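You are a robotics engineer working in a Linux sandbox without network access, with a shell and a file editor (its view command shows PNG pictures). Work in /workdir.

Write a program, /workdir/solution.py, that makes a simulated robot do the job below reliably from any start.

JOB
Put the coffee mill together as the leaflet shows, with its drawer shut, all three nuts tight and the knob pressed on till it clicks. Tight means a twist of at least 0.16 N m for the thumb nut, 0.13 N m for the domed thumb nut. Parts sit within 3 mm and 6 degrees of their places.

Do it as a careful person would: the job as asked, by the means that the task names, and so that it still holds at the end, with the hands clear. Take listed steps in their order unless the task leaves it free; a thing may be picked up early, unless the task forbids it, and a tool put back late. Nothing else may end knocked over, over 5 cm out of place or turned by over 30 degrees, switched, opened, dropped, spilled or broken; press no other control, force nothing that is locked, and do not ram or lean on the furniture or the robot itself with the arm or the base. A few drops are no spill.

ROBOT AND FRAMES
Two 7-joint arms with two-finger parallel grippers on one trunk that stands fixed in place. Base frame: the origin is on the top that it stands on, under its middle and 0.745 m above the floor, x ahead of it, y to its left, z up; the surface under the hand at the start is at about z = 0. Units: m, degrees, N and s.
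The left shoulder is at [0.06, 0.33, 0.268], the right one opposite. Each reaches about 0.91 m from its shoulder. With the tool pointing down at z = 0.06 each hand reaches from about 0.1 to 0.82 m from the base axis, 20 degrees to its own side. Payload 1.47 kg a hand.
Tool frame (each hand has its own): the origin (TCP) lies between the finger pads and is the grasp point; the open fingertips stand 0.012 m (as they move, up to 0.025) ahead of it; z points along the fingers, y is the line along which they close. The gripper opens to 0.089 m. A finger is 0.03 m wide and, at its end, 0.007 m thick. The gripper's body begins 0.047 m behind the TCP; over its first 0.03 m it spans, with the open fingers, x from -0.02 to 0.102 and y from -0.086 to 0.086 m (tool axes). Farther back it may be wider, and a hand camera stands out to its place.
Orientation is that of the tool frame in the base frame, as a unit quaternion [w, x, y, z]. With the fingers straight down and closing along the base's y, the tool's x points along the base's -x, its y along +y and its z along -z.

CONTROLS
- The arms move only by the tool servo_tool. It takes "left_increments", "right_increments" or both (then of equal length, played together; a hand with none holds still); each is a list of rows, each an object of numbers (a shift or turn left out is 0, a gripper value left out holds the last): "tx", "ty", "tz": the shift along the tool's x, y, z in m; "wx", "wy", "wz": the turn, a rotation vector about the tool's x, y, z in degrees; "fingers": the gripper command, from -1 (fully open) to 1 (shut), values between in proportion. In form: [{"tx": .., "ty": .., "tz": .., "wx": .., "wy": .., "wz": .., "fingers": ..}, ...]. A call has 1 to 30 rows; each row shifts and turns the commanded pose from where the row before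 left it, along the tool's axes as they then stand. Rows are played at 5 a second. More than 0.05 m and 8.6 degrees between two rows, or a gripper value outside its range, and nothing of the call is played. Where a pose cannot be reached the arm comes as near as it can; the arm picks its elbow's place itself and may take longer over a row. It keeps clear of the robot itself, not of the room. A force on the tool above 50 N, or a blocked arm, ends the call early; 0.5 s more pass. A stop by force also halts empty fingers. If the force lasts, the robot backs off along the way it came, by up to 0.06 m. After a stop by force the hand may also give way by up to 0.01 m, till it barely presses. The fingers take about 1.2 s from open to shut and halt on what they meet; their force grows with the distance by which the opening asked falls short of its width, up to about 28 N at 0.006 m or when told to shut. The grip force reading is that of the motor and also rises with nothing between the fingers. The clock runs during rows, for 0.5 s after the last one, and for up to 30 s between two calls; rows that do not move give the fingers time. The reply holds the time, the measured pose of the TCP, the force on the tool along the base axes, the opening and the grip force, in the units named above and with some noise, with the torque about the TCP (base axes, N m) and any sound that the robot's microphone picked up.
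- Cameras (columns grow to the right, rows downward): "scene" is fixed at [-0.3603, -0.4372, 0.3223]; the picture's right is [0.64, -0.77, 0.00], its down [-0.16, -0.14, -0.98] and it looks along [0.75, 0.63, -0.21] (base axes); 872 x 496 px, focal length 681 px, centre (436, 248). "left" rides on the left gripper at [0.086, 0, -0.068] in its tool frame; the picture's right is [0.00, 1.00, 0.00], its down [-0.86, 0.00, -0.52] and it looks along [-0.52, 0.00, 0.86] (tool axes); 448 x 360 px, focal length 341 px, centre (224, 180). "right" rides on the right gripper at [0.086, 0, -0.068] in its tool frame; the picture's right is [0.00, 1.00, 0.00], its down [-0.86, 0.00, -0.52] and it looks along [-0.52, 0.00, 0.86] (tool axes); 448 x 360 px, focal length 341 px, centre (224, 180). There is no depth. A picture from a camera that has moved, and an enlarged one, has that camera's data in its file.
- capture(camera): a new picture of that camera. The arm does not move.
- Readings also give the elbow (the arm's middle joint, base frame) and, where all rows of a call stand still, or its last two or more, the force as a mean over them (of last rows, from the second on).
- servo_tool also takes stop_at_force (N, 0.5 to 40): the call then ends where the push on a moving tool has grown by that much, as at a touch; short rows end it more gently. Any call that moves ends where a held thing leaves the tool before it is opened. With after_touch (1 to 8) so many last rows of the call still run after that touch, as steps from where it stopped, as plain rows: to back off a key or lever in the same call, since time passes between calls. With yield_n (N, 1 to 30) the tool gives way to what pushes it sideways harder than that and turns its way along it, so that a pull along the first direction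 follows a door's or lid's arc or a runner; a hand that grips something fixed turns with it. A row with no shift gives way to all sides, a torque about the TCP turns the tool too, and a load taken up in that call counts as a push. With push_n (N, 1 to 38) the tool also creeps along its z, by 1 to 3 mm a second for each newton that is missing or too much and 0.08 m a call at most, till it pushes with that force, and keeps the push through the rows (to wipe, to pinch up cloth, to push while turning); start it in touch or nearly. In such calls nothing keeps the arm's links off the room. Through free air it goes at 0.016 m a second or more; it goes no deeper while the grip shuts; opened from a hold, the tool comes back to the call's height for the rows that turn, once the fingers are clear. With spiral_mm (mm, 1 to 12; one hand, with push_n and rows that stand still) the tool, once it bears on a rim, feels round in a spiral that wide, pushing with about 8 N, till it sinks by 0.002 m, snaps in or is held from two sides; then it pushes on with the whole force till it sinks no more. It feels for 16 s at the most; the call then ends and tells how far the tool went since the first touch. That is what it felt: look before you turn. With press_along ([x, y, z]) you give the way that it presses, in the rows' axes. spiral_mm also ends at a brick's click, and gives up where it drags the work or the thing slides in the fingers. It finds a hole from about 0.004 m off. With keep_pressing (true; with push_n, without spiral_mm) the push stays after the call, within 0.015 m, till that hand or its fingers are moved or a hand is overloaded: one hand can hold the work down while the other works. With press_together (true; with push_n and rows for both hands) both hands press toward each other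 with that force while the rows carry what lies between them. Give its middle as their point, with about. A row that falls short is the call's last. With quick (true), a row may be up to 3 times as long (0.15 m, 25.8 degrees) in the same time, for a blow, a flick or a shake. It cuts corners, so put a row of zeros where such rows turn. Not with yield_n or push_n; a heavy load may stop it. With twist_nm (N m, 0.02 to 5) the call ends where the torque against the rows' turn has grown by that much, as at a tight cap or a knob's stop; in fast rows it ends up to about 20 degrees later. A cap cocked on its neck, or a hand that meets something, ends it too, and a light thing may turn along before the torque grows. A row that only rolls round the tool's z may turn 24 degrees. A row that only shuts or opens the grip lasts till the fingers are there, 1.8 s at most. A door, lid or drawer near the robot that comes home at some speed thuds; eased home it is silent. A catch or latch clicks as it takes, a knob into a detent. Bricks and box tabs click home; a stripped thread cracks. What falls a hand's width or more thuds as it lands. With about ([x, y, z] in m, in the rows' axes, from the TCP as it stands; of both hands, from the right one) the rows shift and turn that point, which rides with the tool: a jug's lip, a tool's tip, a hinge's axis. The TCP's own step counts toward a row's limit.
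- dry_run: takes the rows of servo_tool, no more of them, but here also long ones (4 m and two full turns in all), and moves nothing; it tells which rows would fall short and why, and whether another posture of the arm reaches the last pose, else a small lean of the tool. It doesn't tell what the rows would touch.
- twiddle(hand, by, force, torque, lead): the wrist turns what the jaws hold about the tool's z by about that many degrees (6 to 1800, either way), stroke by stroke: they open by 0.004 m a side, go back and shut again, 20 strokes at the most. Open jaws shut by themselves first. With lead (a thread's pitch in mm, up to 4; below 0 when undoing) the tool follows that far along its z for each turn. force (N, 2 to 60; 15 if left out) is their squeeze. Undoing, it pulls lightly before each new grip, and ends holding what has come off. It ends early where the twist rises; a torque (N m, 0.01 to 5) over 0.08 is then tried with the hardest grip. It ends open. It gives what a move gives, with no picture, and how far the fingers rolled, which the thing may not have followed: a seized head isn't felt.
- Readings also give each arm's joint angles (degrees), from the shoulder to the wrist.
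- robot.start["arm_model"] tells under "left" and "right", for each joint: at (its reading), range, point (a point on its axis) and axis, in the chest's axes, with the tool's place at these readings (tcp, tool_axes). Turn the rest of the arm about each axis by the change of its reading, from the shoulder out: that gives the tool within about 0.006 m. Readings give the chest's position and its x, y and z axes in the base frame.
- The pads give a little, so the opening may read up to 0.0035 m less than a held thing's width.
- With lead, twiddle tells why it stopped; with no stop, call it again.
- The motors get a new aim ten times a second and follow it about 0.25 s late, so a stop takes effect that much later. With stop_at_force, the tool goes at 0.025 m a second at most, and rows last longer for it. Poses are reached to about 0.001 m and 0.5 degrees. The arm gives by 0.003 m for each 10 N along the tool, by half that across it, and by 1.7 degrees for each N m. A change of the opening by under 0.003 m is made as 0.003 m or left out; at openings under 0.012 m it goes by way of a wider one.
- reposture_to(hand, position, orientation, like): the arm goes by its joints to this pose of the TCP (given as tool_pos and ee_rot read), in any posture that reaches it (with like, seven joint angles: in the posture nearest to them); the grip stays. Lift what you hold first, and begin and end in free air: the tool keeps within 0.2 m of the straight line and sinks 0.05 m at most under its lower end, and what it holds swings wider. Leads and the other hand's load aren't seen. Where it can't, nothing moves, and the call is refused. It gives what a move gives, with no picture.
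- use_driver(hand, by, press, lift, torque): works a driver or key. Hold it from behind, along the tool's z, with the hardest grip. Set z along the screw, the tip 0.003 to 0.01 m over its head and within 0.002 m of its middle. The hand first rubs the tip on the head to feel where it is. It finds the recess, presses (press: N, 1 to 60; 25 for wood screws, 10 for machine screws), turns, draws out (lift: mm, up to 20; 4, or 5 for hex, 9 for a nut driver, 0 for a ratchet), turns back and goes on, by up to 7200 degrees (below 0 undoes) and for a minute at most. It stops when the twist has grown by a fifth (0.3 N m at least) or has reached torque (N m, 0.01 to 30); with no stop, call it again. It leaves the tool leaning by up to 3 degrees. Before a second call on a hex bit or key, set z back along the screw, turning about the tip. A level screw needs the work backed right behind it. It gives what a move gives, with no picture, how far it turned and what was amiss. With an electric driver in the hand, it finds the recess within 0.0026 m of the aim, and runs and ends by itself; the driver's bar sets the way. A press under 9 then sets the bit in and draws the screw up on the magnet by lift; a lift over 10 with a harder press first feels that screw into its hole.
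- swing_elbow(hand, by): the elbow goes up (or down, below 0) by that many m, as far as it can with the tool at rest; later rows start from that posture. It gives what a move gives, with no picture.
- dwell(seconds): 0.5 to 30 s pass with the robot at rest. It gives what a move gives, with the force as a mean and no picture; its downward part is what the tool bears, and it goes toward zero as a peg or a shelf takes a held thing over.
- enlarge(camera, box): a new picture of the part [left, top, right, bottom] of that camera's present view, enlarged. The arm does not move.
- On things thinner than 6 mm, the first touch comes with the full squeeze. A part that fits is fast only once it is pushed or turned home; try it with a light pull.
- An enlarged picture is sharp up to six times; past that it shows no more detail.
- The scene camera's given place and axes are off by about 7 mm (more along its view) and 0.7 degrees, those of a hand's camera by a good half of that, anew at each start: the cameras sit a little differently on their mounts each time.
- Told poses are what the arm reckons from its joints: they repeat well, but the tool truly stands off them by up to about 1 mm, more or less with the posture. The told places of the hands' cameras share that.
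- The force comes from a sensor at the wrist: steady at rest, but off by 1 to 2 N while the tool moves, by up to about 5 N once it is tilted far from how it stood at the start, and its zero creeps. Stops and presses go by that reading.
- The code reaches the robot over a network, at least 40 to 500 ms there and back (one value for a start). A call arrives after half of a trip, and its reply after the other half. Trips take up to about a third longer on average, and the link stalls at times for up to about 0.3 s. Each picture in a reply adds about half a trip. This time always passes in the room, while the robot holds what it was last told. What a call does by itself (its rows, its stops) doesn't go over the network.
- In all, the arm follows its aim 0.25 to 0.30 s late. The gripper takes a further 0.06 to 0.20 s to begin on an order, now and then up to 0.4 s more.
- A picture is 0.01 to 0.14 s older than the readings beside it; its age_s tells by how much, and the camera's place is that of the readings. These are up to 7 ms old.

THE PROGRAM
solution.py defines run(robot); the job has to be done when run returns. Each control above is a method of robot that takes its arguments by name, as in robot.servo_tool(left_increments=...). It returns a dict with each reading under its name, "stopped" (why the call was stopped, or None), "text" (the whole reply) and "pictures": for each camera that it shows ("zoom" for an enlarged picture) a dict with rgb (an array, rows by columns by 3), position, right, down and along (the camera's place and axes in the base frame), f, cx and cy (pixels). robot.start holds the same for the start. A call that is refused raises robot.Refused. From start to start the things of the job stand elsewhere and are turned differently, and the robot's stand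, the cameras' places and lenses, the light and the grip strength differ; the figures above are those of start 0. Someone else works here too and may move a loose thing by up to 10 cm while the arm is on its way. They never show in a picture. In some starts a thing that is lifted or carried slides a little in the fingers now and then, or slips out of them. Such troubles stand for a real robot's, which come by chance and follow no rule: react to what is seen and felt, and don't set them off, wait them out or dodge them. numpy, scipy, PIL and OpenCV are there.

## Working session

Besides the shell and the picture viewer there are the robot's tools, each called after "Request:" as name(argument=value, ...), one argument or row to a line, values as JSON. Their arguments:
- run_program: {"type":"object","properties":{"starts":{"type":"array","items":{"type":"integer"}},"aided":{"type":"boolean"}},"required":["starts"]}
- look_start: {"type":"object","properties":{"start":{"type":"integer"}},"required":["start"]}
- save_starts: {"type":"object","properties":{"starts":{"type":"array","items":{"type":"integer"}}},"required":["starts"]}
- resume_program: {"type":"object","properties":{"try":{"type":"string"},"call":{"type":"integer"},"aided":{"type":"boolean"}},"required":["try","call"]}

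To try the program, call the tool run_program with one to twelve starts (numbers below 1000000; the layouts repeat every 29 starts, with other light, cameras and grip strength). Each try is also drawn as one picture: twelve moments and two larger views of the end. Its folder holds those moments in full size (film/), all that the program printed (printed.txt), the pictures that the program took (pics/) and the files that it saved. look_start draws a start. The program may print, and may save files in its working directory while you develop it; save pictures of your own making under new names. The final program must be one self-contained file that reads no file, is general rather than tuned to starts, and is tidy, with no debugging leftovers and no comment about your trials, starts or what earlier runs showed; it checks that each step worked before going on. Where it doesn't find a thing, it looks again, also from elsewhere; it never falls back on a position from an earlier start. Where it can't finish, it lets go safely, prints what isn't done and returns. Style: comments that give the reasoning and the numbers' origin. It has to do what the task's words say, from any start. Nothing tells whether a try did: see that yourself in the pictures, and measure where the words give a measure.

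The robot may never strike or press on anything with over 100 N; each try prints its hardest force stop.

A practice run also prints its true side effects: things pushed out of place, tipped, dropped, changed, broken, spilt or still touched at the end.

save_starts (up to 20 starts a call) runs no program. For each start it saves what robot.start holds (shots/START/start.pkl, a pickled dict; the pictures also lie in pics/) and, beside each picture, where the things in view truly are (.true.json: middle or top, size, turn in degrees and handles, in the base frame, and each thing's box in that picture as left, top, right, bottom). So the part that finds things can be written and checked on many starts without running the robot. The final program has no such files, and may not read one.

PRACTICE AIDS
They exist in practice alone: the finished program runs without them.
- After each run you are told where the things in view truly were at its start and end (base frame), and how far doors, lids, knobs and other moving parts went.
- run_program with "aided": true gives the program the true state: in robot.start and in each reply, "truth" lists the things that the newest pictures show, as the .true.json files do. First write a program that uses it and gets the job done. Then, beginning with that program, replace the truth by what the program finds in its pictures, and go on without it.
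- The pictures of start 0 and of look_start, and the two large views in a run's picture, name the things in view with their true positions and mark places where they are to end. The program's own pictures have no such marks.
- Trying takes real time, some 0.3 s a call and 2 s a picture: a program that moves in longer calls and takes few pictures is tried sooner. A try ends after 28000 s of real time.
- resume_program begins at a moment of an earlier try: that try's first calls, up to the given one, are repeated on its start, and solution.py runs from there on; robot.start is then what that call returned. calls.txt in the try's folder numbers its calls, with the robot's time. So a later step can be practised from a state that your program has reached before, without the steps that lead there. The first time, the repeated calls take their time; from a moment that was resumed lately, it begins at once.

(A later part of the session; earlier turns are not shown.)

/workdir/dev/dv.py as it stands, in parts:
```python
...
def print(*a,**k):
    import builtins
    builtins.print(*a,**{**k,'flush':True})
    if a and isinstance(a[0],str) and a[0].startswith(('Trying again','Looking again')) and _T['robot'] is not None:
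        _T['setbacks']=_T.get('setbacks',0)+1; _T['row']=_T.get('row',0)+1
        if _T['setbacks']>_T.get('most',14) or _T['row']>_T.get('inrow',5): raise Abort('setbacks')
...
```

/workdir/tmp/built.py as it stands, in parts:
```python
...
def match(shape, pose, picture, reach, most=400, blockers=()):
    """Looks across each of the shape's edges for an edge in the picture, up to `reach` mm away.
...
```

View /workdir/tmp/m.png

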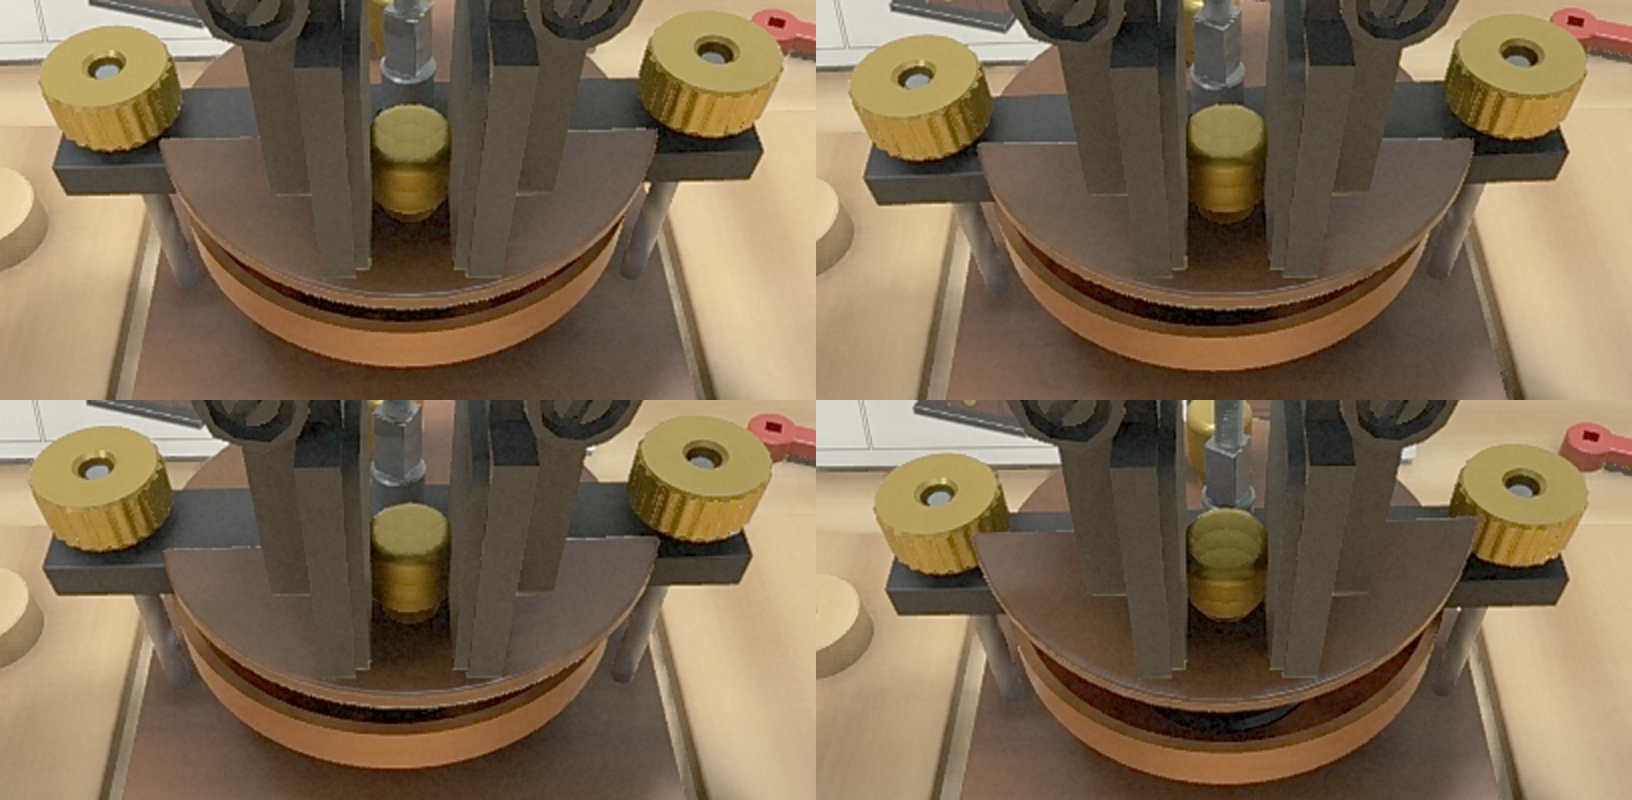

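```bash
cd /workdir; cat > tmp/lg.py <<'E'
import sys,re
run,hand,a,b=sys.argv[1],sys.argv[2],int(sys.argv[3]),int(sys.argv[4])
for l in open(f'/workdir/runs/{run}/log.txt'):
    m=re.match(r'#(\d+) (\w+) (\{.*?\}) (.*?)( \||$)',l)
    if m and a<=int(m.group(1))<=b:
        g=lambda k:(re.search(hand+'_'+k+r': (\[.*?\]|[-0-9.]+)',l) or [0,''])[1]
        pos=g('tool_pos'); pos=[round(1000*x,1) for x in eval(pos)] if pos else ''
        t=re.search(r'\| t: ([0-9.]+)',l)
        print(m.group(1),t and t.group(1),m.group(2)[:6],m.group(3).replace('_increments','').replace("'",'')[:60],'|',m.group(4)[8:40],'|',pos,g('mean force') or g('wrist_force'),g('wrist_torque'),g('gripper_width'),(re.search(r'heard:[^|]*',l) or [''])[0])
E
python3 tmp/lg.py 030_start32 right 812 850; python3 tmp/lg.py 030_start32 right 750 760
```

```text
812 1401.6 servo_ {right: 3 rows, stop_at_force: 7.0} | None | [315.1, 90.5, 199.9] [-0.24, -0.52, -0.71] [0.1, 0.0, -0.02] 0.0137 
813 1402.9 servo_ {right: 3 rows, stop_at_force: 7.0} | None | [315.1, 90.5, 198.5] [-0.26, -0.55, -0.61] [0.11, -0.02, -0.03] 0.0137 
814 1404.2 servo_ {right: 3 rows, stop_at_force: 7.0} | None | [315.7, 90.1, 199.5] [-0.57, -0.55, -0.67] [0.08, -0.07, -0.02] 0.0137 
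815 1406.2 servo_ {right: 6 rows, stop_at_force: 4.0} | None | [315.8, 90.3, 172.9] [-0.5, -0.6, -0.7] [0.09, -0.06, -0.02] 0.0137 
816 None enlarg {camera: right, box: [22, 45, 414, 360]} | None |     
817 1407.8 servo_ {right: 3 rows, stop_at_force: 7.0} | None | [314.8, 90.6, 172.9] [-0.51, -0.48, -0.58] [0.06, -0.05, -0.02] 0.0137 
818 1409.2 servo_ {right: 3 rows, stop_at_force: 7.0} | None | [315.4, 91.5, 174.1] [-0.64, -0.54, -0.59] [0.09, -0.07, -0.02] 0.0137 
819 1410.5 servo_ {right: 3 rows, stop_at_force: 7.0} | None | [315.5, 90.2, 173.4] [-0.51, -0.62, -0.91] [0.08, -0.05, -0.02] 0.0137 
820 1411.8 servo_ {right: 3 rows, stop_at_force: 7.0} | None | [314.8, 91.0, 173.1] [-0.4, -0.59, -0.75] [0.1, -0.03, -0.02] 0.0137 
821 1413.8 servo_ {right: 8 rows, stop_at_force: 4.0} | stopped in row 6 (right hand): t | [314.8, 90.8, 162.5] [-0.9, -0.8, 0.1] [0.02, -0.01, -0.01] 0.0141 
822 1415.1 servo_ {right: 3 rows} | None | [315.5, 90.3, 165.0] [-1.86, -0.87, -1.33] [0.09, -0.03, -0.02] 0.0141 
823 None enlarg {camera: right, box: [22, 45, 414, 360]} | None |     
824 1416.8 servo_ {right: 3 rows, stop_at_force: 7.0} | None | [316.0, 91.3, 164.9] [-1.43, -0.76, -0.64] [0.11, -0.05, -0.04] 0.0141 
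825 1418.1 servo_ {right: 3 rows, stop_at_force: 7.0} | None | [314.7, 91.9, 165.5] [-0.55, -0.41, -0.7] [0.08, -0.08, -0.02] 0.0141 
826 1419.4 servo_ {right: 3 rows, stop_at_force: 7.0} | None | [315.8, 91.3, 164.5] [-1.13, -0.52, -0.74] [0.09, -0.06, -0.05] 0.0141 
827 1420.8 servo_ {right: 3 rows, stop_at_force: 7.0} | None | [315.0, 91.7, 165.2] [-0.46, -0.69, -0.57] [0.11, -0.06, -0.02] 0.0141 
828 1422.4 servo_ {right: 8 rows, stop_at_force: 4.0} | stopped in row 4 (right hand): t | [315.2, 92.6, 162.6] [-0.8, -0.9, 0.4] [0.04, -0.06, -0.04] 0.0141 
829 1423.7 servo_ {right: 3 rows} | None | [315.5, 92.0, 165.4] [-0.87, -0.74, -0.56] [0.13, -0.04, -0.01] 0.0141 
830 1425.0 servo_ {right: 3 rows, stop_at_force: 7.0} | None | [315.5, 89.4, 165.4] [-0.47, -0.69, -0.83] [0.12, -0.03, -0.02] 0.0141 
831 1426.5 servo_ {right: 8 rows, stop_at_force: 4.0} | stopped in row 4 (right hand): t | [314.9, 90.2, 162.6] [-0.8, -0.6, -0.3] [0.1, -0.07, -0.01] 0.0141 
832 1427.8 servo_ {right: 3 rows} | None | [315.2, 89.5, 164.8] [-1.24, -0.65, -0.77] [0.09, -0.02, -0.02] 0.0141 
833 1429.2 servo_ {right: 3 rows, stop_at_force: 7.0} | None | [316.3, 90.4, 164.6] [-3.06, -1.02, -0.3] [0.09, 0.03, 0.0] 0.0141 
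834 1430.5 servo_ {right: 3 rows, stop_at_force: 7.0} | None | [316.8, 90.2, 165.5] [-1.77, -0.48, -0.78] [0.07, -0.05, 0.01] 0.0141 
835 1431.8 servo_ {right: 3 rows, stop_at_force: 7.0} | None | [316.6, 90.2, 165.2] [-1.35, -0.53, -0.61] [0.07, -0.05, -0.05] 0.0141 
836 1433.1 servo_ {right: 3 rows, stop_at_force: 7.0} | None | [316.9, 91.2, 164.1] [-1.34, -0.4, -0.48] [0.08, -0.04, -0.04] 0.0141 
837 1434.4 servo_ {right: 7 rows, stop_at_force: 4.0} | stopped in row 3 (right hand): t | [316.9, 91.2, 163.9] [-0.8, -0.3, -0.2] [0.05, -0.04, -0.02] 0.0141 
838 1435.8 servo_ {right: 3 rows} | None | [316.9, 91.0, 166.8] [-0.77, -0.59, -0.94] [0.09, -0.08, -0.02] 0.0141 
839 1437.1 servo_ {right: 3 rows, stop_at_force: 7.0} | None | [314.1, 90.2, 166.6] [-0.5, -0.6, -0.95] [0.11, -0.03, -0.02] 0.0141 
840 1438.4 servo_ {right: 3 rows, stop_at_force: 7.0} | None | [314.0, 90.3, 166.5] [-0.45, -0.71, -0.95] [0.12, -0.04, -0.01] 0.0141 
841 1439.8 servo_ {right: 3 rows, stop_at_force: 7.0} | None | [314.2, 90.6, 167.2] [-0.41, -0.63, -0.97] [0.11, -0.05, -0.02] 0.0141 
842 1441.1 servo_ {right: 3 rows, stop_at_force: 7.0} | None | [314.3, 90.6, 166.0] [-0.41, -0.72, -0.69] [0.14, -0.03, -0.01] 0.0141 
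843 1442.7 servo_ {right: 8 rows, stop_at_force: 4.0} | stopped in row 5 (right hand): t | [315.5, 91.0, 162.6] [0.9, -0.4, -0.8] [0.11, -0.09, -0.02] 0.0141 
844 1444.2 servo_ {right: 3 rows} | None | [313.9, 90.7, 165.5] [-0.56, -0.58, -0.8] [0.08, -0.05, -0.01] 0.0141 
845 1445.5 servo_ {right: 3 rows, stop_at_force: 7.0} | None | [316.0, 90.5, 165.1] [-0.85, -0.55, -0.83] [0.11, -0.05, -0.02] 0.0141 
846 1446.9 servo_ {right: 3 rows, stop_at_force: 7.0} | None | [315.8, 90.4, 166.0] [-0.98, -0.6, -0.89] [0.09, -0.09, -0.02] 0.0141 
847 1448.2 servo_ {right: 3 rows, stop_at_force: 7.0} | None | [314.7, 90.1, 165.9] [-0.59, -0.39, -0.84] [0.08, -0.08, -0.01] 0.0141 
848 1449.5 servo_ {right: 3 rows, stop_at_force: 7.0} | None | [315.5, 90.3, 164.6] [-1.47, -0.65, -0.47] [0.12, -0.02, -0.05] 0.0141 
849 1450.9 servo_ {right: 7 rows, stop_at_force: 4.0} | stopped in row 4 (right hand): t | [315.8, 90.6, 163.3] [-1.1, -0.8, -0.7] [0.11, -0.04, -0.03] 0.0141 
850 1452.2 servo_ {right: 3 rows} | None | [315.7, 90.8, 166.3] [-0.39, -0.65, -0.75] [0.1, -0.05, -0.01] 0.0141 
750 1328.3 servo_ {right: 3 rows, stop_at_force: 7.0} | None | [381.8, 91.3, 199.2] [-0.16, -0.47, -0.72] [0.08, -0.02, -0.01] 0.0141 
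751 1330.2 servo_ {right: 6 rows, stop_at_force: 4.0} | None | [380.6, 91.1, 174.1] [-0.2, -0.5, -0.5] [0.07, -0.01, -0.02] 0.0141 
752 None enlarg {camera: right, box: [18, 40, 416, 360]} | None |     
753 1331.8 servo_ {right: 3 rows, stop_at_force: 7.0} | None | [381.4, 90.6, 173.0] [-0.19, -0.49, -0.55] [0.08, 0.0, -0.02] 0.0141 
754 1333.2 servo_ {right: 3 rows, stop_at_force: 7.0} | None | [380.7, 91.0, 172.7] [-0.09, -0.3, -0.51] [0.05, 0.0, -0.03] 0.0141 
755 1334.5 servo_ {right: 3 rows, stop_at_force: 7.0} | None | [380.6, 91.0, 173.9] [-0.25, -0.23, -0.5] [0.06, -0.03, -0.04] 0.0141 
756 1335.9 servo_ {right: 3 rows, stop_at_force: 7.0} | None | [381.5, 90.4, 172.7] [-0.1, -0.41, -0.53] [0.06, 0.01, -0.03] 0.0141 
757 1338.4 servo_ {right: 8 rows, stop_at_force: 4.0} | stopped in row 8 (right hand): t | [380.7, 91.5, 153.9] [-0.3, -0.3, 0.3] [0.06, -0.04, -0.02] 0.0141 
758 1339.7 servo_ {right: 1 rows} | None | [380.7, 91.5, 153.8] [-0.29, -0.26, -0.07] [0.05, -0.02, -0.02] 0.0278 
759 1341.7 servo_ {right: 6 rows} | None | [380.7, 91.3, 199.2] [-0.37, -0.47, -0.16] [0.07, -0.04, -0.03] 0.0278 
760 None enlarg {camera: right, box: [12, 13, 430, 349]} | None |     
```

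```bash
cd /workdir; grep -v "candidate" runs/030_start29/printed.txt | cut -c1-200 | grep -v "in hand\|base case\| case 0" | head -120 | awk '/felt round/{c++; if(c>14) next} {print}'
```

```text
#43 refused [[ -23.9  -37.8   -0.6  133.2   -0.3   84.7 -134.2]
 [  78.6    1.1    0.   116.6    0.1   62.3  -71.5]] 
#44 refused [[ -23.9  -37.8   -0.6  133.2   -0.3   84.7 -134.2]
 [  78.6    0.7    0.   115.8    0.1   63.4  -71.5]] 
#45 refused [[ -23.9  -37.8   -0.6  133.2   -0.3   84.7 -134.2]
 [  78.6   -0.5    0.   111.4    0.1   69.1  -71.5]] 
#63 mount right [ 1.2 -0.9 -2.7] [ 0.1  0.2 -0.1] [375.9 185.   -0. ] 0.65 
#72 mount left [-2.5 -2.6  1.8] [ 0.2 -0.1  0.1] [374.6 185.    0. ] 0.71 
drawer ([230.0, 475.0, 29.0], 0); spindle ([437.0, 304.0, 16.0], 104); burr ring ([242.0, 396.0, 24.0], 0); hopper ([414.0, 484.0, 31.0], 0); bridge bar ([331.0, -30.0, 22.0], 2); thumb nut ([274.0, -
=== saved found at call 160  t=242.2 cpu=39
real 276 MB 415
#160 to seat drawer 2.1 tilt 15 
#160 plan drawer left 2.1 tilt 15 grip [24.6  0.  42.6] 14 
#173 before pick 0.59 [0.1 0.  0.4] 0.0 [v1]
#181 gripped False 56.1 56 [-0.2 -0.3  0.1] 
Trying again, as the case has moved.
#243 to seat drawer 3.0 tilt 15 
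#267 plinth [-0.6  0.2 -1.7] [-0.3 -0.2  0.2] 
#272 slid [-0.4 -0.3 -0.2] [-0.7  0.5  0.7] 
#283 pushed right [-0.4 -0.2  0.4] [-1.8 -0.3  0. ] 
#292 inspect drawer 0.77 [-0.4 -0.5 -0.3] 0.2 [('case', [367, 184, 71], -86.0), ('drawer', [346, 182, 32], -86.0)] [v12]
=== saved s0 at call 293  t=453.7 cpu=53
real 584 MB 415
#293 setting down [178.1 577.5  15.5] 90.0 None 
#293 plan spindle left 2.4 tilt 1 grip [-20.6   0.   51.5] 14 
#308 before pick 0.69 [ 0.4 -0.1  0.2] 103.6 [v13]
#313 gripped False 9.9 9.8 [-0.4  0.6  0. ] 
Trying again, as the spindle slipped out of the fingers.
#327 to seat spindle 5.3 tilt 60 
#327 plan spindle left 5.3 tilt 38 grip [22.1  0.  58.2] 14 
#336 before pick 0.69 [ 0.5 -0.2  0.5] 98.3 [v15]
#344 gripped False 9.9 9.8 [ 0.1  1.5 -0.2] 
#373 fed True [0.5 0.1 3.3] 
#379 felt round [0.  1.2 0. ] 0.0 [0.3 1.  4.2] [ 4.1 -0.2 -2.6] 
#383 felt round [-0.  -1.2  0. ] 0.0 [ 0.2 -1.4  3.9] [ 2.7  3.  -1.6] 
#389 felt round [1.2 0.  0. ] 0.0 [ 1.5 -0.1  4.1] [ 1.6  2.2 -1.4] 
#394 felt round [-1.2  0.   0. ] 0.0 [-1.3  0.4  4.2] [ 4.   0.5 -1.2] 
#397 felt round [1.6 1.6 0. ] 0.0 [1.1 1.2 4.3] [ 3.2 -0.3 -1.9] 
#400 felt round [-1.6 -1.6  0. ] 0.0 [-1.4 -1.4  4.1] [ 2.5  2.3 -0.9] 
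Trying again, as the spindle doesn't go on.
#404 to seat spindle 4.3 tilt 60 
#432 fed False [ 0.  -0.1 -5. ] 
#444 inspect spindle 0.69 [-0.1 -0.3  0.2] 0.0 [('case', [367, 184, 71], -86.0), ('spindle', [375, 184, 109], 43.0)] [v32]
=== saved s1 at call 445  t=664.6 cpu=68
real 903 MB 415
#445 to seat burr ring 3.2 tilt 30 
#445 plan burr ring left 3.2 tilt 30 grip [-0.4  0.  42.7] 14 
#458 before pick 0.87 [ 0.3 -0.4  0.9] 0.0 [v33]
#466 gripped False 45.9 46 [-1.  -0.1  0.3] 
#495 fed True [-0.1  0.1 -0.2] 
#508 inspect burr ring 0.89 [ 0.  -0.1 -0.1] 0.0 [('case', [367, 184, 71], -86.0), ('ring', [375, 184, 80], -174.0)] [v41]
=== saved s2 at call 509  t=752.8 cpu=75
real 1014 MB 415
#509 to seat hopper 0.9 tilt 0 
#509 plan hopper left 0.9 tilt 0 grip [ 0.  43.4 57.6] 14 
#522 before pick 0.81 [-0.2 -0.   0.9] 0.0 [v42]
#528 gripped False 5.6 5.2 [-0.2  0.1 -0.5] 
#560 fed True [ 0.1 -0.4 -2.2] 
#572 inspect hopper 0.87 [ 1.4 -0.8  0. ] 0.0 [('case', [367, 184, 71], -86.0), ('hopper', [376, 184, 101], -164.0), ('board', [300, 410, 13], -90.0)] [v51]
=== saved s3 at call 573  t=832.1 cpu=79
real 1135 MB 415
#573 to seat bridge bar 0.2 tilt 0 
#573 plan bridge bar left 0.2 tilt 2 grip [-0.  -0.  22.3] 14 
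#586 before pick 0.78 [-0.8  0.1  0.9] 2.1 [v52]
#594 gripped False 22.0 22 [-0.6  0.4 -0.9] 
#620 fed True [0.6 0.1 2.3] 
#634 inspect bridge bar 0.8 [ 0.4 -0.6 -0.2] 0.2 [('case', [367, 184, 71], -86.0), ('bar', [375, 184, 126], -86.0)] [v60]
=== saved s4 at call 635  t=906.1 cpu=80
real 1259 MB 415
#635 to seat thumb nut 0.9 tilt 0 
#635 plan thumb nut left 0.9 tilt 0 grip [-0.   0.  28.9] 14 
#648 before pick 0.85 [-0.8  0.1  1.2] 0.0 [v61]
#655 gripped False 0.0 23.2 [-0.6  0.1 -1.2] 
Trying again, as the grip on the thumb nut failed.
#657 to seat thumb nut 0.5 tilt 0 
#657 plan thumb nut right 0.5 tilt 0 grip [-0.   0.  27.4] 14 
#671 before pick 0.05 [ 0.5 -0.6  0.3] 0.0 [v62]
Trying again, as the thumb nut isn't where it was.
#681 to seat thumb nut 0.9 tilt 0 
#681 plan thumb nut left 0.9 tilt 0 grip [-0.   0.  28.9] 14 
#694 before pick 0.87 [-1.2 -0.1  1.5] 0.0 [v63]
#702 gripped False 23.2 23.2 [-0.3  0.1 -1.3] 
#729 fed True [ 0.3 -0.4  0.2] 
#740 before turning 0.87 [ 0.  -0.5  6.4] 0.0 [v70]
#747 twiddle None [ 0.5 -0.3 -2.1] 2 36.0 [-0.3  0.5 -1.3] ['fingers rolled: 720.0', 'strokes: 6'] [('case', [367, 184, 71], -86.0), ('nut', [200, 77, 17], 135.0), ('nut', [379, 130, 141], 124.0), ('n
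#752 twiddle None [ 0.3  0.3 -3.6] 1 36.0 [ 0.1  0.7 -1.9] ['fingers rolled: 720.0', 'strokes: 6'] [('case', [367, 184, 71], -86.0), ('nut', [200, 77, 17], 135.0), ('nut', [379, 130, 139], 123.0), ('n
#757 twiddle None [ 0.1  0.1 -6.1] -110 36.0 [ 0.2  0.  -1.6] ['fingers rolled: 652.0', 'strokes: 5'] [('case', [367, 184, 71], -86.0), ('nut', [200, 77, 17], 135.0), ('nut', [379, 130, 137], -168.0),
#768 inspect thumb nut 0.83 [-0.  -0.3  0.4] 0.0 [('case', [367, 184, 71], -86.0), ('nut', [200, 77, 17], 135.0), ('nut', [379, 130, 137], -168.0), ('nut', [146, -49, 10], -166.0)] [v72]
=== saved s5 at call 769  t=1254.9 cpu=92
real 1883 MB 416
#769 to seat thumb nut 0.9 tilt 0 
#769 plan thumb nut left 0.9 tilt 0 grip [-0.   0.  28.9] 14 
#781 before pick 0.88 [-0.7  0.3  0.8] 0.0 [v73]
#789 gripped False 23.9 23.2 [ 0.4  0.2 -1.5] 
#818 fed True [ 0.5 -0.   0.1] 
#829 before turning 0.87 [-0.1  0.2  5.8] 0.0 [v80]
#836 twiddle None [-0.1  0.  -1.2] -59 35.7 [ 0.2  0.4 -1.5] ['fingers rolled: 720.0', 'strokes: 5'] [('case', [367, 184, 71], -86.0), ('nut', [371, 240, 141], 36.0), ('nut', [379, 130, 137], -168.0),
#841 twiddle None [ 0.1 -0.3 -2.8] -59 35.7 [ 0.3  0.4 -1.3] ['fingers rolled: 720.0', 'strokes: 6'] [('case', [367, 184, 71], -86.0), ('nut', [371, 240, 139], 32.0), ('nut', [379, 130, 137], -168.0),
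#846 twiddle None [ 0.2 -0.4 -5. ] -58 35.7 [ 0.   0.4 -1.1] ['fingers rolled: 720.0', 'strokes: 6'] [('case', [367, 184, 71], -86.0), ('nut', [371, 240, 137], 31.0), ('nut', [379, 130, 137], -168.0),
#851 twiddle the twist at the wrist rose to the torque asked for [-0.1 -0.8 -4.7] 91 35.7 [ 0.   0.7 -1. ] ['fingers rolled: 20.0', 'strokes: 2'] [('case', [367, 184, 71], -86.0), ('nut', [371, 240, 1
#862 inspect thumb nut 0.89 [-0.1 -0.   0. ] 0.1 [('case', [367, 184, 71], -86.0), ('nut', [371, 240, 137], -1.0), ('nut', [379, 130, 137], -168.0), ('nut', [146, -49, 10], -166.0)] [v82]
#874 before turning 0.89 [-0.1 -0.1  0.7] 0.0 [v83]
#881 twiddle the twist at the wrist rose to the torque asked for [ 0.2 -0.3  0.2] 6 35.7 [ 0.1  0.  -1. ] ['fingers rolled: 47.0', 'strokes: 2'] [('case', [367, 184, 71], -86.0), ('nut', [371, 240, 13
#892 inspect thumb nut 0.87 [0.4 0.1 0.5] 0.1 [('case', [367, 184, 71], -86.0), ('nut', [371, 240, 137], -1.0), ('nut', [379, 130, 137], 139.0), ('nut', [146, -49, 10], -166.0)] [v85]
#902 inspect thumb nut 0.88 [-0.1  0.6 -0.2] 0.1 [('case', [367, 184, 71], -86.0), ('nut', [371, 240, 137], -1.0), ('nut', [379, 130, 137], 139.0), ('nut', [146, -49, 10], -166.0)] [v87]
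=== saved s6 at call 903  t=1621.1 cpu=96
real 2646 MB 416
#903 to seat half lid 0.7 tilt 0 
#903 plan half lid left 0.7 tilt 0 grip [33.   0.  38.9] 14 
#915 before pick 0.69 [-1.1  0.   1. ] 5.3 [v88]
#923 gripped False 13.9 13.8 [ 0.1  0.2 -1.9] 
#942 base hopper 0.8 [-0.   0.   0.1] -0.0 [v92]
#942 base bridge bar 0.8 [-0.5 -0.  -0.5] -0.03 [v93]
#954 fed True [ 0.9  0.  12.2] 
Trying again, as the half lid doesn't go on.
#957 to seat half lid 2.2 tilt 0 
#972 base hopper 0.82 [-0.1 -0.  -0.2] -0.0 [v99]
#972 base bridge bar 0.83 [-0.2 -0.1 -0.2] -0.17 [v100]
#991 fed True [-0.2 -0.4 11.2] 
Trying again, as the half lid doesn't go on.
```

```bash
cd /workdir; grep -v "candidate" runs/030_start38/printed.txt | cut -c1-200 | grep -v "in hand\|base case\| case 0" | head -80; grep "candidate" runs/030_start38/printed.txt | head -40 | cut -c1-80 | paste - - 
```

```text
#43 refused [[ -25.2  -38.1    0.2  133.4   -0.    84.6 -134.9]
 [  78.6    1.1    0.   116.5    0.1   62.3  -71.5]] 
#44 refused [[ -25.2  -38.1    0.2  133.4   -0.    84.6 -134.9]
 [  78.6    0.7    0.   115.8    0.1   63.4  -71.5]] 
#45 refused [[ -25.2  -38.1    0.2  133.4   -0.    84.6 -134.9]
 [  78.6   -0.5    0.   111.4    0.1   69.1  -71.5]] 
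#63 mount right [ 0.9 -2.6  0.9] [-0.2  0.1  0.2] [346.  88.  -0.] 0.68 
#72 mount left [-2.8 -2.9 -2.3] [ 0.2 -0.3 -0.2] [346.8  89.2   0. ] 0.78 
drawer ([268.0, 364.0, 29.0], 0); spindle ([506.0, 242.0, 43.0], 64); burr ring ([372.0, 222.0, 24.0], 0); hopper ([444.0, 389.0, 31.0], 0); bridge bar ([378.0, -132.0, 22.0], 1); thumb nut ([232.0, -
=== saved found at call 164  t=237.9 cpu=42
real 270 MB 410
#164 to seat drawer 0.4 tilt 15 
#164 plan drawer left 0.4 tilt 15 grip [28.3  0.  30.3] 14 
#177 before pick 0.65 [0.2 0.1 0.2] 0.0 [v1]
#185 gripped False 56.0 56 [-0.5 -0.4  0.2] 
#211 plinth [ 39.6 -33.5  68. ] [-0.1 -0.2 -0.2] 
#216 slid [ 0.5 -0.6 -0.4] [-0.3 -0.3 -0.8] 
#226 pushed left [-37.9  -0.6  -0.6] [-3.  -0.4  0.6] 
#236 inspect drawer 0.23 [-36.6   0.5   0.2] 0.2 [('case', [340, 90, 71], -90.0), ('drawer', [254, 89, 56], -91.0)] [v9]
Trying again, as the drawer doesn't sit right.
#286 setting down [269.6 539.    0. ] 0.0 None 
#286 plan drawer left 1.6 tilt 22 grip [52.5  0.  31.5] 14 
#302 before pick 0.69 [2.4 1.8 0.4] 69.2 [v10]
#310 gripped False 56.0 56 [-0.3 -0.3  0.3] 
#327 fed True [ 0.1 -0.4  0.1] 
#333 set down drawer 0.24 [-18.2   5.5  -0.3] 0 [v14]
#343 to seat drawer 0.1 tilt 0 
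#343 plan drawer left 0.1 tilt 0 grip [30.  -0.  30.6] 14 
#352 before pick 0.64 [-0.1 -0.3  0.2] 0.0 [v15]
#360 gripped False 56.0 56 [-0.2 -0.2 -0.2] 
#386 plinth [ 0.4 -0.2 -1.1] [-0.5  0.   0.5] 
#391 slid [ 0.5  1.  -0. ] [-0.3 -0.4 -0.6] 
#400 pushed left [-0.7 -0.8  1.1] [-4.7 -2.   0.5] 
#410 inspect drawer 0.86 [-0.5 -0.3 -0.1] 0.2 [('case', [340, 90, 71], -90.0), ('drawer', [319, 90, 32], -90.0)] [v22]
=== saved s0 at call 411  t=658.9 cpu=130
real 843 MB 410
#411 to seat spindle 4.4 tilt 60 
#411 plan spindle left 4.4 tilt 27 grip [-11.9   0.   63.9] 14 
#424 before pick 0.73 [-0.3 -0.1  0.4] 63.8 [v23]
#432 gripped False 9.9 9.8 [-0.5  0.   0.3] 
#460 fed True [ 0.   0.3 -0.9] 
#469 inspect spindle 0.82 [ 1.2  0.6 -0.5] 0.0 [('case', [340, 90, 71], -90.0), ('spindle', [348, 90, 109], 117.0)] [v31]
=== saved s1 at call 470  t=732.5 cpu=133
real 940 MB 410
#470 to seat burr ring 3.3 tilt 30 
#470 plan burr ring left 3.3 tilt 30 grip [-0.4  0.  42.7] 14 
#483 before pick 0.9 [-0.3  0.4  0. ] 0.0 [v32]
#491 gripped False 45.4 46 [-0.5  0.   0.3] 
#520 fed True [0.  0.3 1.1] 
#531 inspect burr ring 0.91 [ 0.4 -0.4 -0.2] 0.0 [('case', [340, 90, 71], -90.0), ('ring', [349, 90, 80], 147.0)] [v40]
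=== saved s2 at call 532  t=825.6 cpu=153
real 1064 MB 412
#532 to seat hopper 0.7 tilt 0 
#532 plan hopper left 0.7 tilt 0 grip [-0.  43.4 57.6] 14 
#545 before pick 0.84 [ 0.5 -0.2  0.5] 0.0 [v41]
#553 gripped False 5.8 5.2 [-0.2 -0.5  0. ] 
Trying again, as the hopper slipped out of the fingers.
#566 to seat hopper 0.9 tilt 0 
#566 plan hopper left 0.9 tilt 16 grip [-0.  43.4 57.6] 14 
#575 before pick 0.84 [ 0.1 -0.2  0.1] 16.0 [v43]
#583 gripped False 5.1 5.2 [ 0.3 -0.3 -0.1] 
#612 fed True [-0.2 -0.  -1.9] 
#626 inspect hopper 0.9 [-1.1 -0.5  0.1] 0.0 [('case', [340, 90, 71], -90.0), ('hopper', [347, 90, 101], -72.0), ('board', [350, 310, 13], -90.0)] [v52]
=== saved s3 at call 627  t=946.8 cpu=164
real 1256 MB 414
#627 to seat bridge bar 0.2 tilt 0 
#627 plan bridge bar right 0.2 tilt 1 grip [ 0.   0.  22.3] 14 
#641 before pick 0.84 [-0.4  0.5 -0.5] 2.0 [v53]
#649 gripped False 22.1 22 [0.1 0.3 0.1] 
#675 fed True [0.4 0.3 0.4] 
#689 inspect bridge bar 0.78 [ 0.3 -0.4  0. ] 0.5 [('case', [340, 90, 71], -90.0), ('bar', [348, 90, 126], -89.0)] [v61]
=== saved s4 at call 690  t=1022.6 cpu=166
real 1381 MB 414
#690 to seat thumb nut 0.9 tilt 0 
#690 plan thumb nut right 0.9 tilt 0 grip [-0.   0.  28.9] 14 
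#703 before pick 0.88 [-0.4  0.6 -0.2] 0.0 [v62]
#711 gripped False 23.0 23.2 [-0.5  0.5  0.2] 
#738 fed True [0.  0.6 0.5] 
#750 before turning 0.88 [ 0.4 -1.5  6.6] 0.0 [v69]
#754 twiddle None [-0.5 -0.4 -2.3] -59 35.5 [ 0.1 -0.4 -0.3] ['fingers rolled: 720.0', 'strokes: 5'] [('case', [340, 90, 71], -90.0), ('nut', [348, 35, 141], 121.0), ('nut', [206, -136, 9], 166.0), ('
#78 candidate drawer [308. 348.] (0, 0) 0.64 	#85 candidate hopper [444. 392.] (0, 0) 0.86 
#93 candidate bridge bar [ 380. -132.] (0, 0) 0.82 	#98 candidate crank [ 328. -156.] (0, 0) 0.65 
#105 candidate half lid [464. -28.] (0, 0) 0.73 	#112 candidate half lid [ 428. -252.] (0, 0) 0.7 
#120 candidate burr ring [372. 224.] (0, 0) 0.82 	#126 candidate knob [ 196. -236.] (0, 180) 0.63 
#136 candidate notched wheel [308. -48.] (0, 180) 0.83 	#143 candidate domed nut [ 532. -196.] (0, 180) 0.87 
#150 candidate thumb nut [232. -92.] (0, 180) 0.8 	#155 candidate thumb nut [ 204. -140.] (0, 180) 0.75 
#163 candidate spindle [476. 248.] (0, 180) 0.71 	#249 candidate drawer [232.  88.] (0, 40) 0.23 
#256 candidate drawer [ 224. -132.] (0, 40) 0.03 	#264 candidate drawer [252. 332.] (0, 40) 0.28 
#271 candidate drawer [424. 308.] (0, 40) 0.18 	#278 candidate drawer [284. 316.] (0, 40) 0.34 
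#286 candidate drawer [232.  88.] (50, 180) 0.49 	#343 candidate drawer [276. 540.] (0, 0) 0.63 
#566 candidate hopper [500. 348.] (0, 180) 0.82 	#801 candidate thumb nut [500.  48.] (0, 180) 0.02 
#808 candidate thumb nut [ 536. -160.] (0, 180) 0.04 	#815 candidate thumb nut [544. 348.] (0, 180) 0.09 
#821 candidate thumb nut [ 572. -136.] (0, 180) 0.05 	#828 candidate thumb nut [ 620. -168.] (0, 180) 0.01 
#835 candidate thumb nut [500.  48.] (0, 180) 0.03 	#842 candidate thumb nut [ 536. -160.] (0, 180) 0.01 
#850 candidate thumb nut [544. 348.] (0, 180) 0.01 	#891 candidate thumb nut [ 376. -296.] (0, 180) 0.5 
#896 candidate thumb nut [ 356. -332.] (0, 180) 0.4 	#901 candidate thumb nut [ 352. -380.] (0, 180) 0.28 
#913 candidate thumb nut [572. 348.] (0, 180) 0.22 	#921 candidate thumb nut [ 476. -308.] (0, 180) 0.37 
#926 candidate thumb nut [ 376. -296.] (0, 180) 0.33 	#931 candidate thumb nut [ 356. -332.] (0, 180) 0.35 
#936 candidate thumb nut [ 352. -380.] (0, 180) 0.28 	#988 candidate thumb nut [ 356. -332.] (0, 180) 0.39 
#993 candidate thumb nut [ 376. -296.] (0, 180) 0.39 	#998 candidate thumb nut [ 356. -332.] (0, 180) 0.41 
```

```bash
cd /workdir; grep -A30 "^#750 before" runs/030_start38/printed.txt | grep -v candidate | cut -c1-260; python3 tmp/lg.py 030_start38 right 750 775; echo; grep -A200 "^#942 base hopper" runs/030_start29/printed.txt | grep -v candidate | cut -c1-170 | head -75
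```

```text
#750 before turning 0.88 [ 0.4 -1.5  6.6] 0.0 [v69]
#754 twiddle None [-0.5 -0.4 -2.3] -59 35.5 [ 0.1 -0.4 -0.3] ['fingers rolled: 720.0', 'strokes: 5'] [('case', [340, 90, 71], -90.0), ('nut', [348, 35, 141], 121.0), ('nut', [206, -136, 9], 166.0), ('nut', [535, -196, 10], -65.0)] 
#759 twiddle None [-0.3 -0.6  0.4] -52 35.2 [ 0.1 -0.4 -0.3] ['fingers rolled: 720.0', 'strokes: 6'] [('case', [340, 90, 71], -90.0), ('nut', [348, 35, 139], 127.0), ('nut', [206, -136, 9], 166.0), ('nut', [535, -196, 10], -65.0)] 
#764 twiddle None [-0.6 -0.5 -1.4] -48 35.5 [ 0.1 -0.4  0. ] ['fingers rolled: 720.0', 'strokes: 5'] [('case', [340, 90, 71], -90.0), ('nut', [348, 35, 137], 134.0), ('nut', [206, -136, 9], 166.0), ('nut', [535, -196, 10], -65.0)] 
#775 case 0.77 [0.8 1.4 0.4] -0.76 [v70]
#775 inspect thumb nut 0.44 [0.1 0.4 7.9] 0.0 [('case', [340, 90, 71], -90.0), ('nut', [348, 35, 137], 134.0), ('nut', [206, -136, 9], 166.0), ('nut', [535, -196, 10], -65.0)] [v71]
#782 case 0.75 [ 0.2 -0.6 -0.2] 0.05 [v72]
#782 inspect thumb nut 0.38 [0.3 0.9 8.6] 0.0 [('case', [340, 90, 71], -90.0), ('nut', [348, 35, 137], 134.0), ('nut', [206, -136, 9], 166.0), ('nut', [535, -196, 10], -65.0)] [v73]
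Trying again, as the thumb nut doesn't sit right.
#794 case 0.82 [-0.4  0.1 -0. ] 0.09 [v74]
#794 on mill thumb nut [347.   34.8] 0.44 [v75]
#794 on mill thumb nut [416.  28.] 0.0 [v76]
#794 on mill thumb nut [400. 160.] 0.0 [v77]
#794 on mill thumb nut [352.  36.] 0.34 [v78]
750 1106.4 servo_ {left: 5 rows} | None | [320.3, -449.7, 330.1] [-0.11, 0.61, -0.38] [-0.08, 0.02, -0.01] 0.0378 
751 1108.0 servo_ {left: 3 rows} | None | [320.3, -449.7, 330.1] [-0.12, 0.56, -0.42] [-0.07, -0.01, -0.01] 0.0378 
752 1110.7 servo_ {left: 10 rows, stop_at_force: 5.0} | None | [320.3, -449.6, 330.1] [0.1, 0.6, -0.4] [-0.09, 0.02, -0.02] 0.0378 
753 1112.0 servo_ {left: 3 rows, stop_at_force: 7.0} | None | [320.3, -449.6, 330.1] [-0.08, 0.56, -0.46] [-0.08, 0.0, -0.01] 0.0378 
754 1159.9 twiddl {hand: left, by: 720.0, lead: 1.0, torque: 0.05} | None | [320.3, -449.7, 330.1] [-0.15, 0.55, -0.58] [-0.08, 0.01, -0.02] 0.0378 
755 1166.4 servo_ {left: 25 rows, stop_at_force: 7.0} | None | [320.3, -449.6, 330.1] [-0.2, 0.6, -0.5] [-0.09, -0.02, -0.03] 0.0378 
756 1167.3 servo_ {left: 3 rows, stop_at_force: 7.0} | None | [320.3, -449.7, 330.1] [-0.1, 0.6, -0.4] [-0.08, 0.0, -0.02] 0.0378 
757 1168.2 servo_ {left: 3 rows, stop_at_force: 7.0} | None | [320.3, -449.7, 330.1] [-0.1, 0.6, -0.2] [-0.08, -0.01, -0.03] 0.0378 
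758 1169.2 servo_ {left: 3 rows, stop_at_force: 7.0} | None | [320.3, -449.7, 330.1] [-0.1, 0.6, -0.3] [-0.08, 0.0, -0.02] 0.0378 
759 1233.1 twiddl {hand: left, by: 720.0, lead: 1.0, torque: 0.05} | None | [320.3, -449.7, 330.1] [0.09, 0.81, -0.61] [-0.11, -0.01, -0.03] 0.0378 
760 1238.7 servo_ {left: 24 rows, stop_at_force: 7.0} | None | [320.3, -449.7, 330.1] [0.0, 0.78, -0.64] [-0.1, 0.03, -0.02] 0.0378 
761 1240.0 servo_ {left: 3 rows, stop_at_force: 7.0} | None | [320.3, -449.7, 330.1] [-0.03, 0.76, -0.64] [-0.11, 0.0, -0.02] 0.0378 
762 1241.4 servo_ {left: 3 rows, stop_at_force: 7.0} | None | [320.3, -449.6, 330.1] [-0.01, 0.81, -0.68] [-0.11, 0.01, -0.03] 0.0378 
763 1242.7 servo_ {left: 3 rows, stop_at_force: 7.0} | None | [320.3, -449.6, 330.1] [0.04, 0.81, -0.66] [-0.1, 0.0, -0.02] 0.0378 
764 1290.1 twiddl {hand: left, by: 720.0, lead: 1.0, torque: 0.05} | None | [320.3, -449.6, 330.1] [0.15, 0.95, -0.69] [-0.14, 0.04, -0.03] 0.0378 
765 1292.1 servo_ {left: 6 rows} | None | [320.3, -449.7, 330.1] [0.16, 0.91, -0.73] [-0.12, 0.02, -0.02] 0.0378 
766 None enlarg {camera: left, box: [45, 51, 430, 360]} | None |     
767 None enlarg {camera: left, box: [159, 139, 304, 255]} | None |     
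768 1294.2 servo_ {left: 4 rows} | None | [320.3, -449.6, 330.1] [0.2, 0.89, -0.73] [-0.1, 0.04, -0.02] 0.0378 
769 None enlarg {camera: left, box: [0, 52, 371, 350]} | None |     
770 None enlarg {camera: left, box: [62, 130, 199, 240]} | None |     
771 1296.5 servo_ {left: 5 rows} | None | [320.3, -449.8, 330.1] [0.19, 0.95, -0.67] [-0.13, 0.01, -0.02] 0.0378 
772 None enlarg {camera: left, box: [76, 53, 448, 352]} | None |     
773 None enlarg {camera: left, box: [263, 131, 400, 242]} | None |     
774 None dry_ru {left: 1 rows} | None |     
775 1299.2 servo_ {left: 5 rows} | None | [320.3, -449.7, 330.1] [0.2, 0.87, -0.72] [-0.13, 0.02, -0.02] 0.0378 

#942 base hopper 0.8 [-0.   0.   0.1] -0.0 [v92]
#942 base bridge bar 0.8 [-0.5 -0.  -0.5] -0.03 [v93]
#943 in hand 0.7 [-0.3  0.   0.3] [ 0.   0.4 -0.1] [v94]
#949 in hand 0.74 [-0.2 -0.   0.2] [ 0.   0.4 -0.1] [v95]
#954 fed True [ 0.9  0.  12.2] 
#956 in hand 0.69 [-0.2  0.   0.2] [0.  4.7 0.1] [v96]
Trying again, as the half lid doesn't go on.
#957 to seat half lid 2.2 tilt 0 
#960 in hand 0.68 [-0.4  0.   0.1] [0.  3.2 0.1] [v97]
#972 case 0.87 [0.  0.1 0. ] 0.02 [v98]
#972 base hopper 0.82 [-0.1 -0.  -0.2] -0.0 [v99]
#972 base bridge bar 0.83 [-0.2 -0.1 -0.2] -0.17 [v100]
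#973 in hand 0.66 [-0.5  0.   0.2] [0.  2.9 0.1] [v101]
#979 in hand 0.69 [-0.3 -0.   0.3] [0. 5. 0.] [v102]
#981 in hand 0.65 [-0.6  0.   0.1] [ 0.   1.9 -0. ] [v103]
#991 fed True [-0.2 -0.4 11.2] 
#993 in hand 0.7 [-0.3  0.   0.2] [0.  5.6 0. ] [v104]
Trying again, as the half lid doesn't go on.
#994 to seat half lid 2.2 tilt 0 
#999 in hand 0.76 [-0.3  0.  -0.2] [ 0.  3. -0.] [v105]
#1009 case 0.8 [0.1 0.4 0.2] -0.16 [v106]
#1009 base hopper 0.81 [-0.1 -0.3  0.4] 0.0 [v107]
#1009 base bridge bar 0.79 [ 0.8 -0.3  0.4] 0.24 [v108]
#1010 in hand 0.76 [-0.5  0.   0.1] [ 0.   3.1 -0. ] [v109]
#1014 in hand 0.75 [-0.1  0.  -0.4] [ 0.   3.5 -0.1] [v110]
#1019 fed False [ 0.8  0.  -2. ] 
#1031 case 0.77 [-0.2  0.1  0.1] -0.05 [v111]
#1031 inspect half lid 0.81 [-0.5 -1.5  0.1] 0.2 [('case', [367, 184, 71], -86.0), ('lid', [405, 185, 129], -86.0), ('lid', [181, 13, 24], 5.0)] [v112]
=== saved s7 at call 1032  t=1778.3 cpu=105
real 2930 MB 442
#1032 to seat half lid 0.7 tilt 0 
#1032 plan half lid left 0.7 tilt 0 grip [33.   0.  38.9] 14 
#1045 before pick 0.76 [-1.1  0.5  1. ] 0.0 [v113]
#1053 gripped False 13.9 13.8 [ 0.4  0.7 -1.7] 
#1054 in hand 0.75 [-0.2 -0.2  0.8] [-0.3 -0.8 -0.1] [v114]
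#1060 in hand 0.44 [ 0.2 -0.   0.2] [-0.  -2.5  0.1] [v115]
#1061 in hand 0.46 [-1.3 -0.   5. ] [ 0.1 -0.6 -0.3] [v116]
#1073 case 0.86 [ 0.2 -0.5 -0.3] 0.12 [v117]
#1073 base hopper 0.82 [ 0.1  0.3 -0.3] 0.0 [v118]
#1073 base bridge bar 0.77 [-0.8  0.3 -0.5] -0.12 [v119]
#1074 in hand 0.43 [ 0.1 -0.   0.2] [-0.  -3.8  0.1] [v120]
#1075 in hand 0.46 [-1.3 -0.   5.1] [ 0.1 -0.6 -0.3] [v121]
#1081 in hand 0.34 [ 0.1 -0.  -0. ] [-0. -2.  0.] [v122]
#1082 in hand 0.53 [ 4.4  0.  -0.8] [ 0.1  1.7 -0.3] [v123]
#1084 in hand 0.38 [ 0.1 -0.   0.3] [-0.  -0.9  0.2] [v124]
#1085 in hand 0.4 [-1.1 -0.   5. ] [-0.  -5.6  0. ] [v125]
#1094 fed True [-0.4  0.5 17.4] 
#1096 in hand 0.33 [0.4 0.  0.6] [ 0.  -0.1 -0.1] [v126]
#1097 in hand 0.41 [2.7 0.  3.4] [ 0.1 10.4 -0.3] [v127]
#1102 felt round [0.  1.2 0. ] 0.0 [-0.5  0.6 16.7] [ 0.5  0.5 -1.5] 
#1105 felt round [-0.  -1.2  0. ] 0.0 [-1.1  0.6 15.7] [-1.8  2.3 -1.2] 
#1109 felt round [1.2 0.  0. ] 0.0 [ 0.2  1.1 16.6] [-0.2  0.9 -2.1] 
#1115 felt round [-1.2  0.   0. ] 0.0 [-0.9  0.6 14.2] [ 0.6  0.3 -2.4] 
#1121 felt round [0. 0. 0.] 1.37 [ 0.5  0.1 13.5] [ 0.1  0.3 -1.6] 
#1127 felt round [0. 0. 0.] -1.37 [ 0.1 -0.4 14.3] [ 0.3  0.6 -1.7] 
#1129 in hand 0.27 [-0.4 -0.  -0.2] [ 0.  -0.1 -0.1] [v128]
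#1130 in hand 0.27 [-0.4  0.  -0.1] [ 0.  -0.1 -0.2] [v129]
#1132 felt round [1.6 1.6 0. ] 0.0 [ 0.2  1.5 16.2] [-2.2 -1.  -1.7] 
#1138 felt round [-1.6 -1.6  0. ] 0.0 [-1.4 -1.7 13.5] [ 0.8  0.1 -2. ] 
#1141 felt round [-1.6  1.6  0. ] 0.0 [-1.7  1.  11.2] [ 0.4  0.5 -1.9] 
#1144 felt round [ 1.6 -1.6  0. ] 0.0 [-0.7 -1.5 11.2] [-4.1  0.2  0.3] 
#1147 felt round [0.  2.2 0. ] 0.0 [-0.1  1.7 13.4] [-1.9 -1.6 -1.5] 
#1151 felt round [-0.  -2.2  0. ] 0.0 [-0.7 -2.6 13. ] [ 0.6  0.  -1.8] 
#1153 in hand 0.27 [-0.2  0.  -0.3] [ 0.  -0.  -0.3] [v130]
#1154 in hand 0.37 [ 6.3 -0.   1.5] [-0.  -4.3  0.2] [v131]
#1156 felt round [2.2 0.  0. ] 0.0 [-0.3 -1.  12. ] [ 0.3  0.1 -1.2] 
#1162 felt round [-2.2  0.   0. ] 0.0 [-2.  -0.1 10.2] [ 0.6  0.2 -2.1] 
#1166 felt round [0. 0. 0.] 2.51 [-0.6 -0.6 12.2] [-2.6 -1.  -1.1] 
#1172 felt round [0. 0. 0.] -2.51 [ 0.1  0.3 13.9] [-1.8 -0.9 -2.6] 
Trying again, as the half lid doesn't go on.
#1173 to seat half lid 2.1 tilt 0 
#1176 in hand 0.26 [-0.1 -0.  -0.1] [-0.   0.6  0.1] [v132]
#1177 in hand 0.26 [-0.1 -0.  -0.1] [-0.   0.3  0.2] [v133]
#1189 case 0.8 [ 0.2 -0.1  0. ] 0.03 [v134]
#1189 base hopper 0.71 [-0.1 -0.1  0. ] -0.0 [v135]
```

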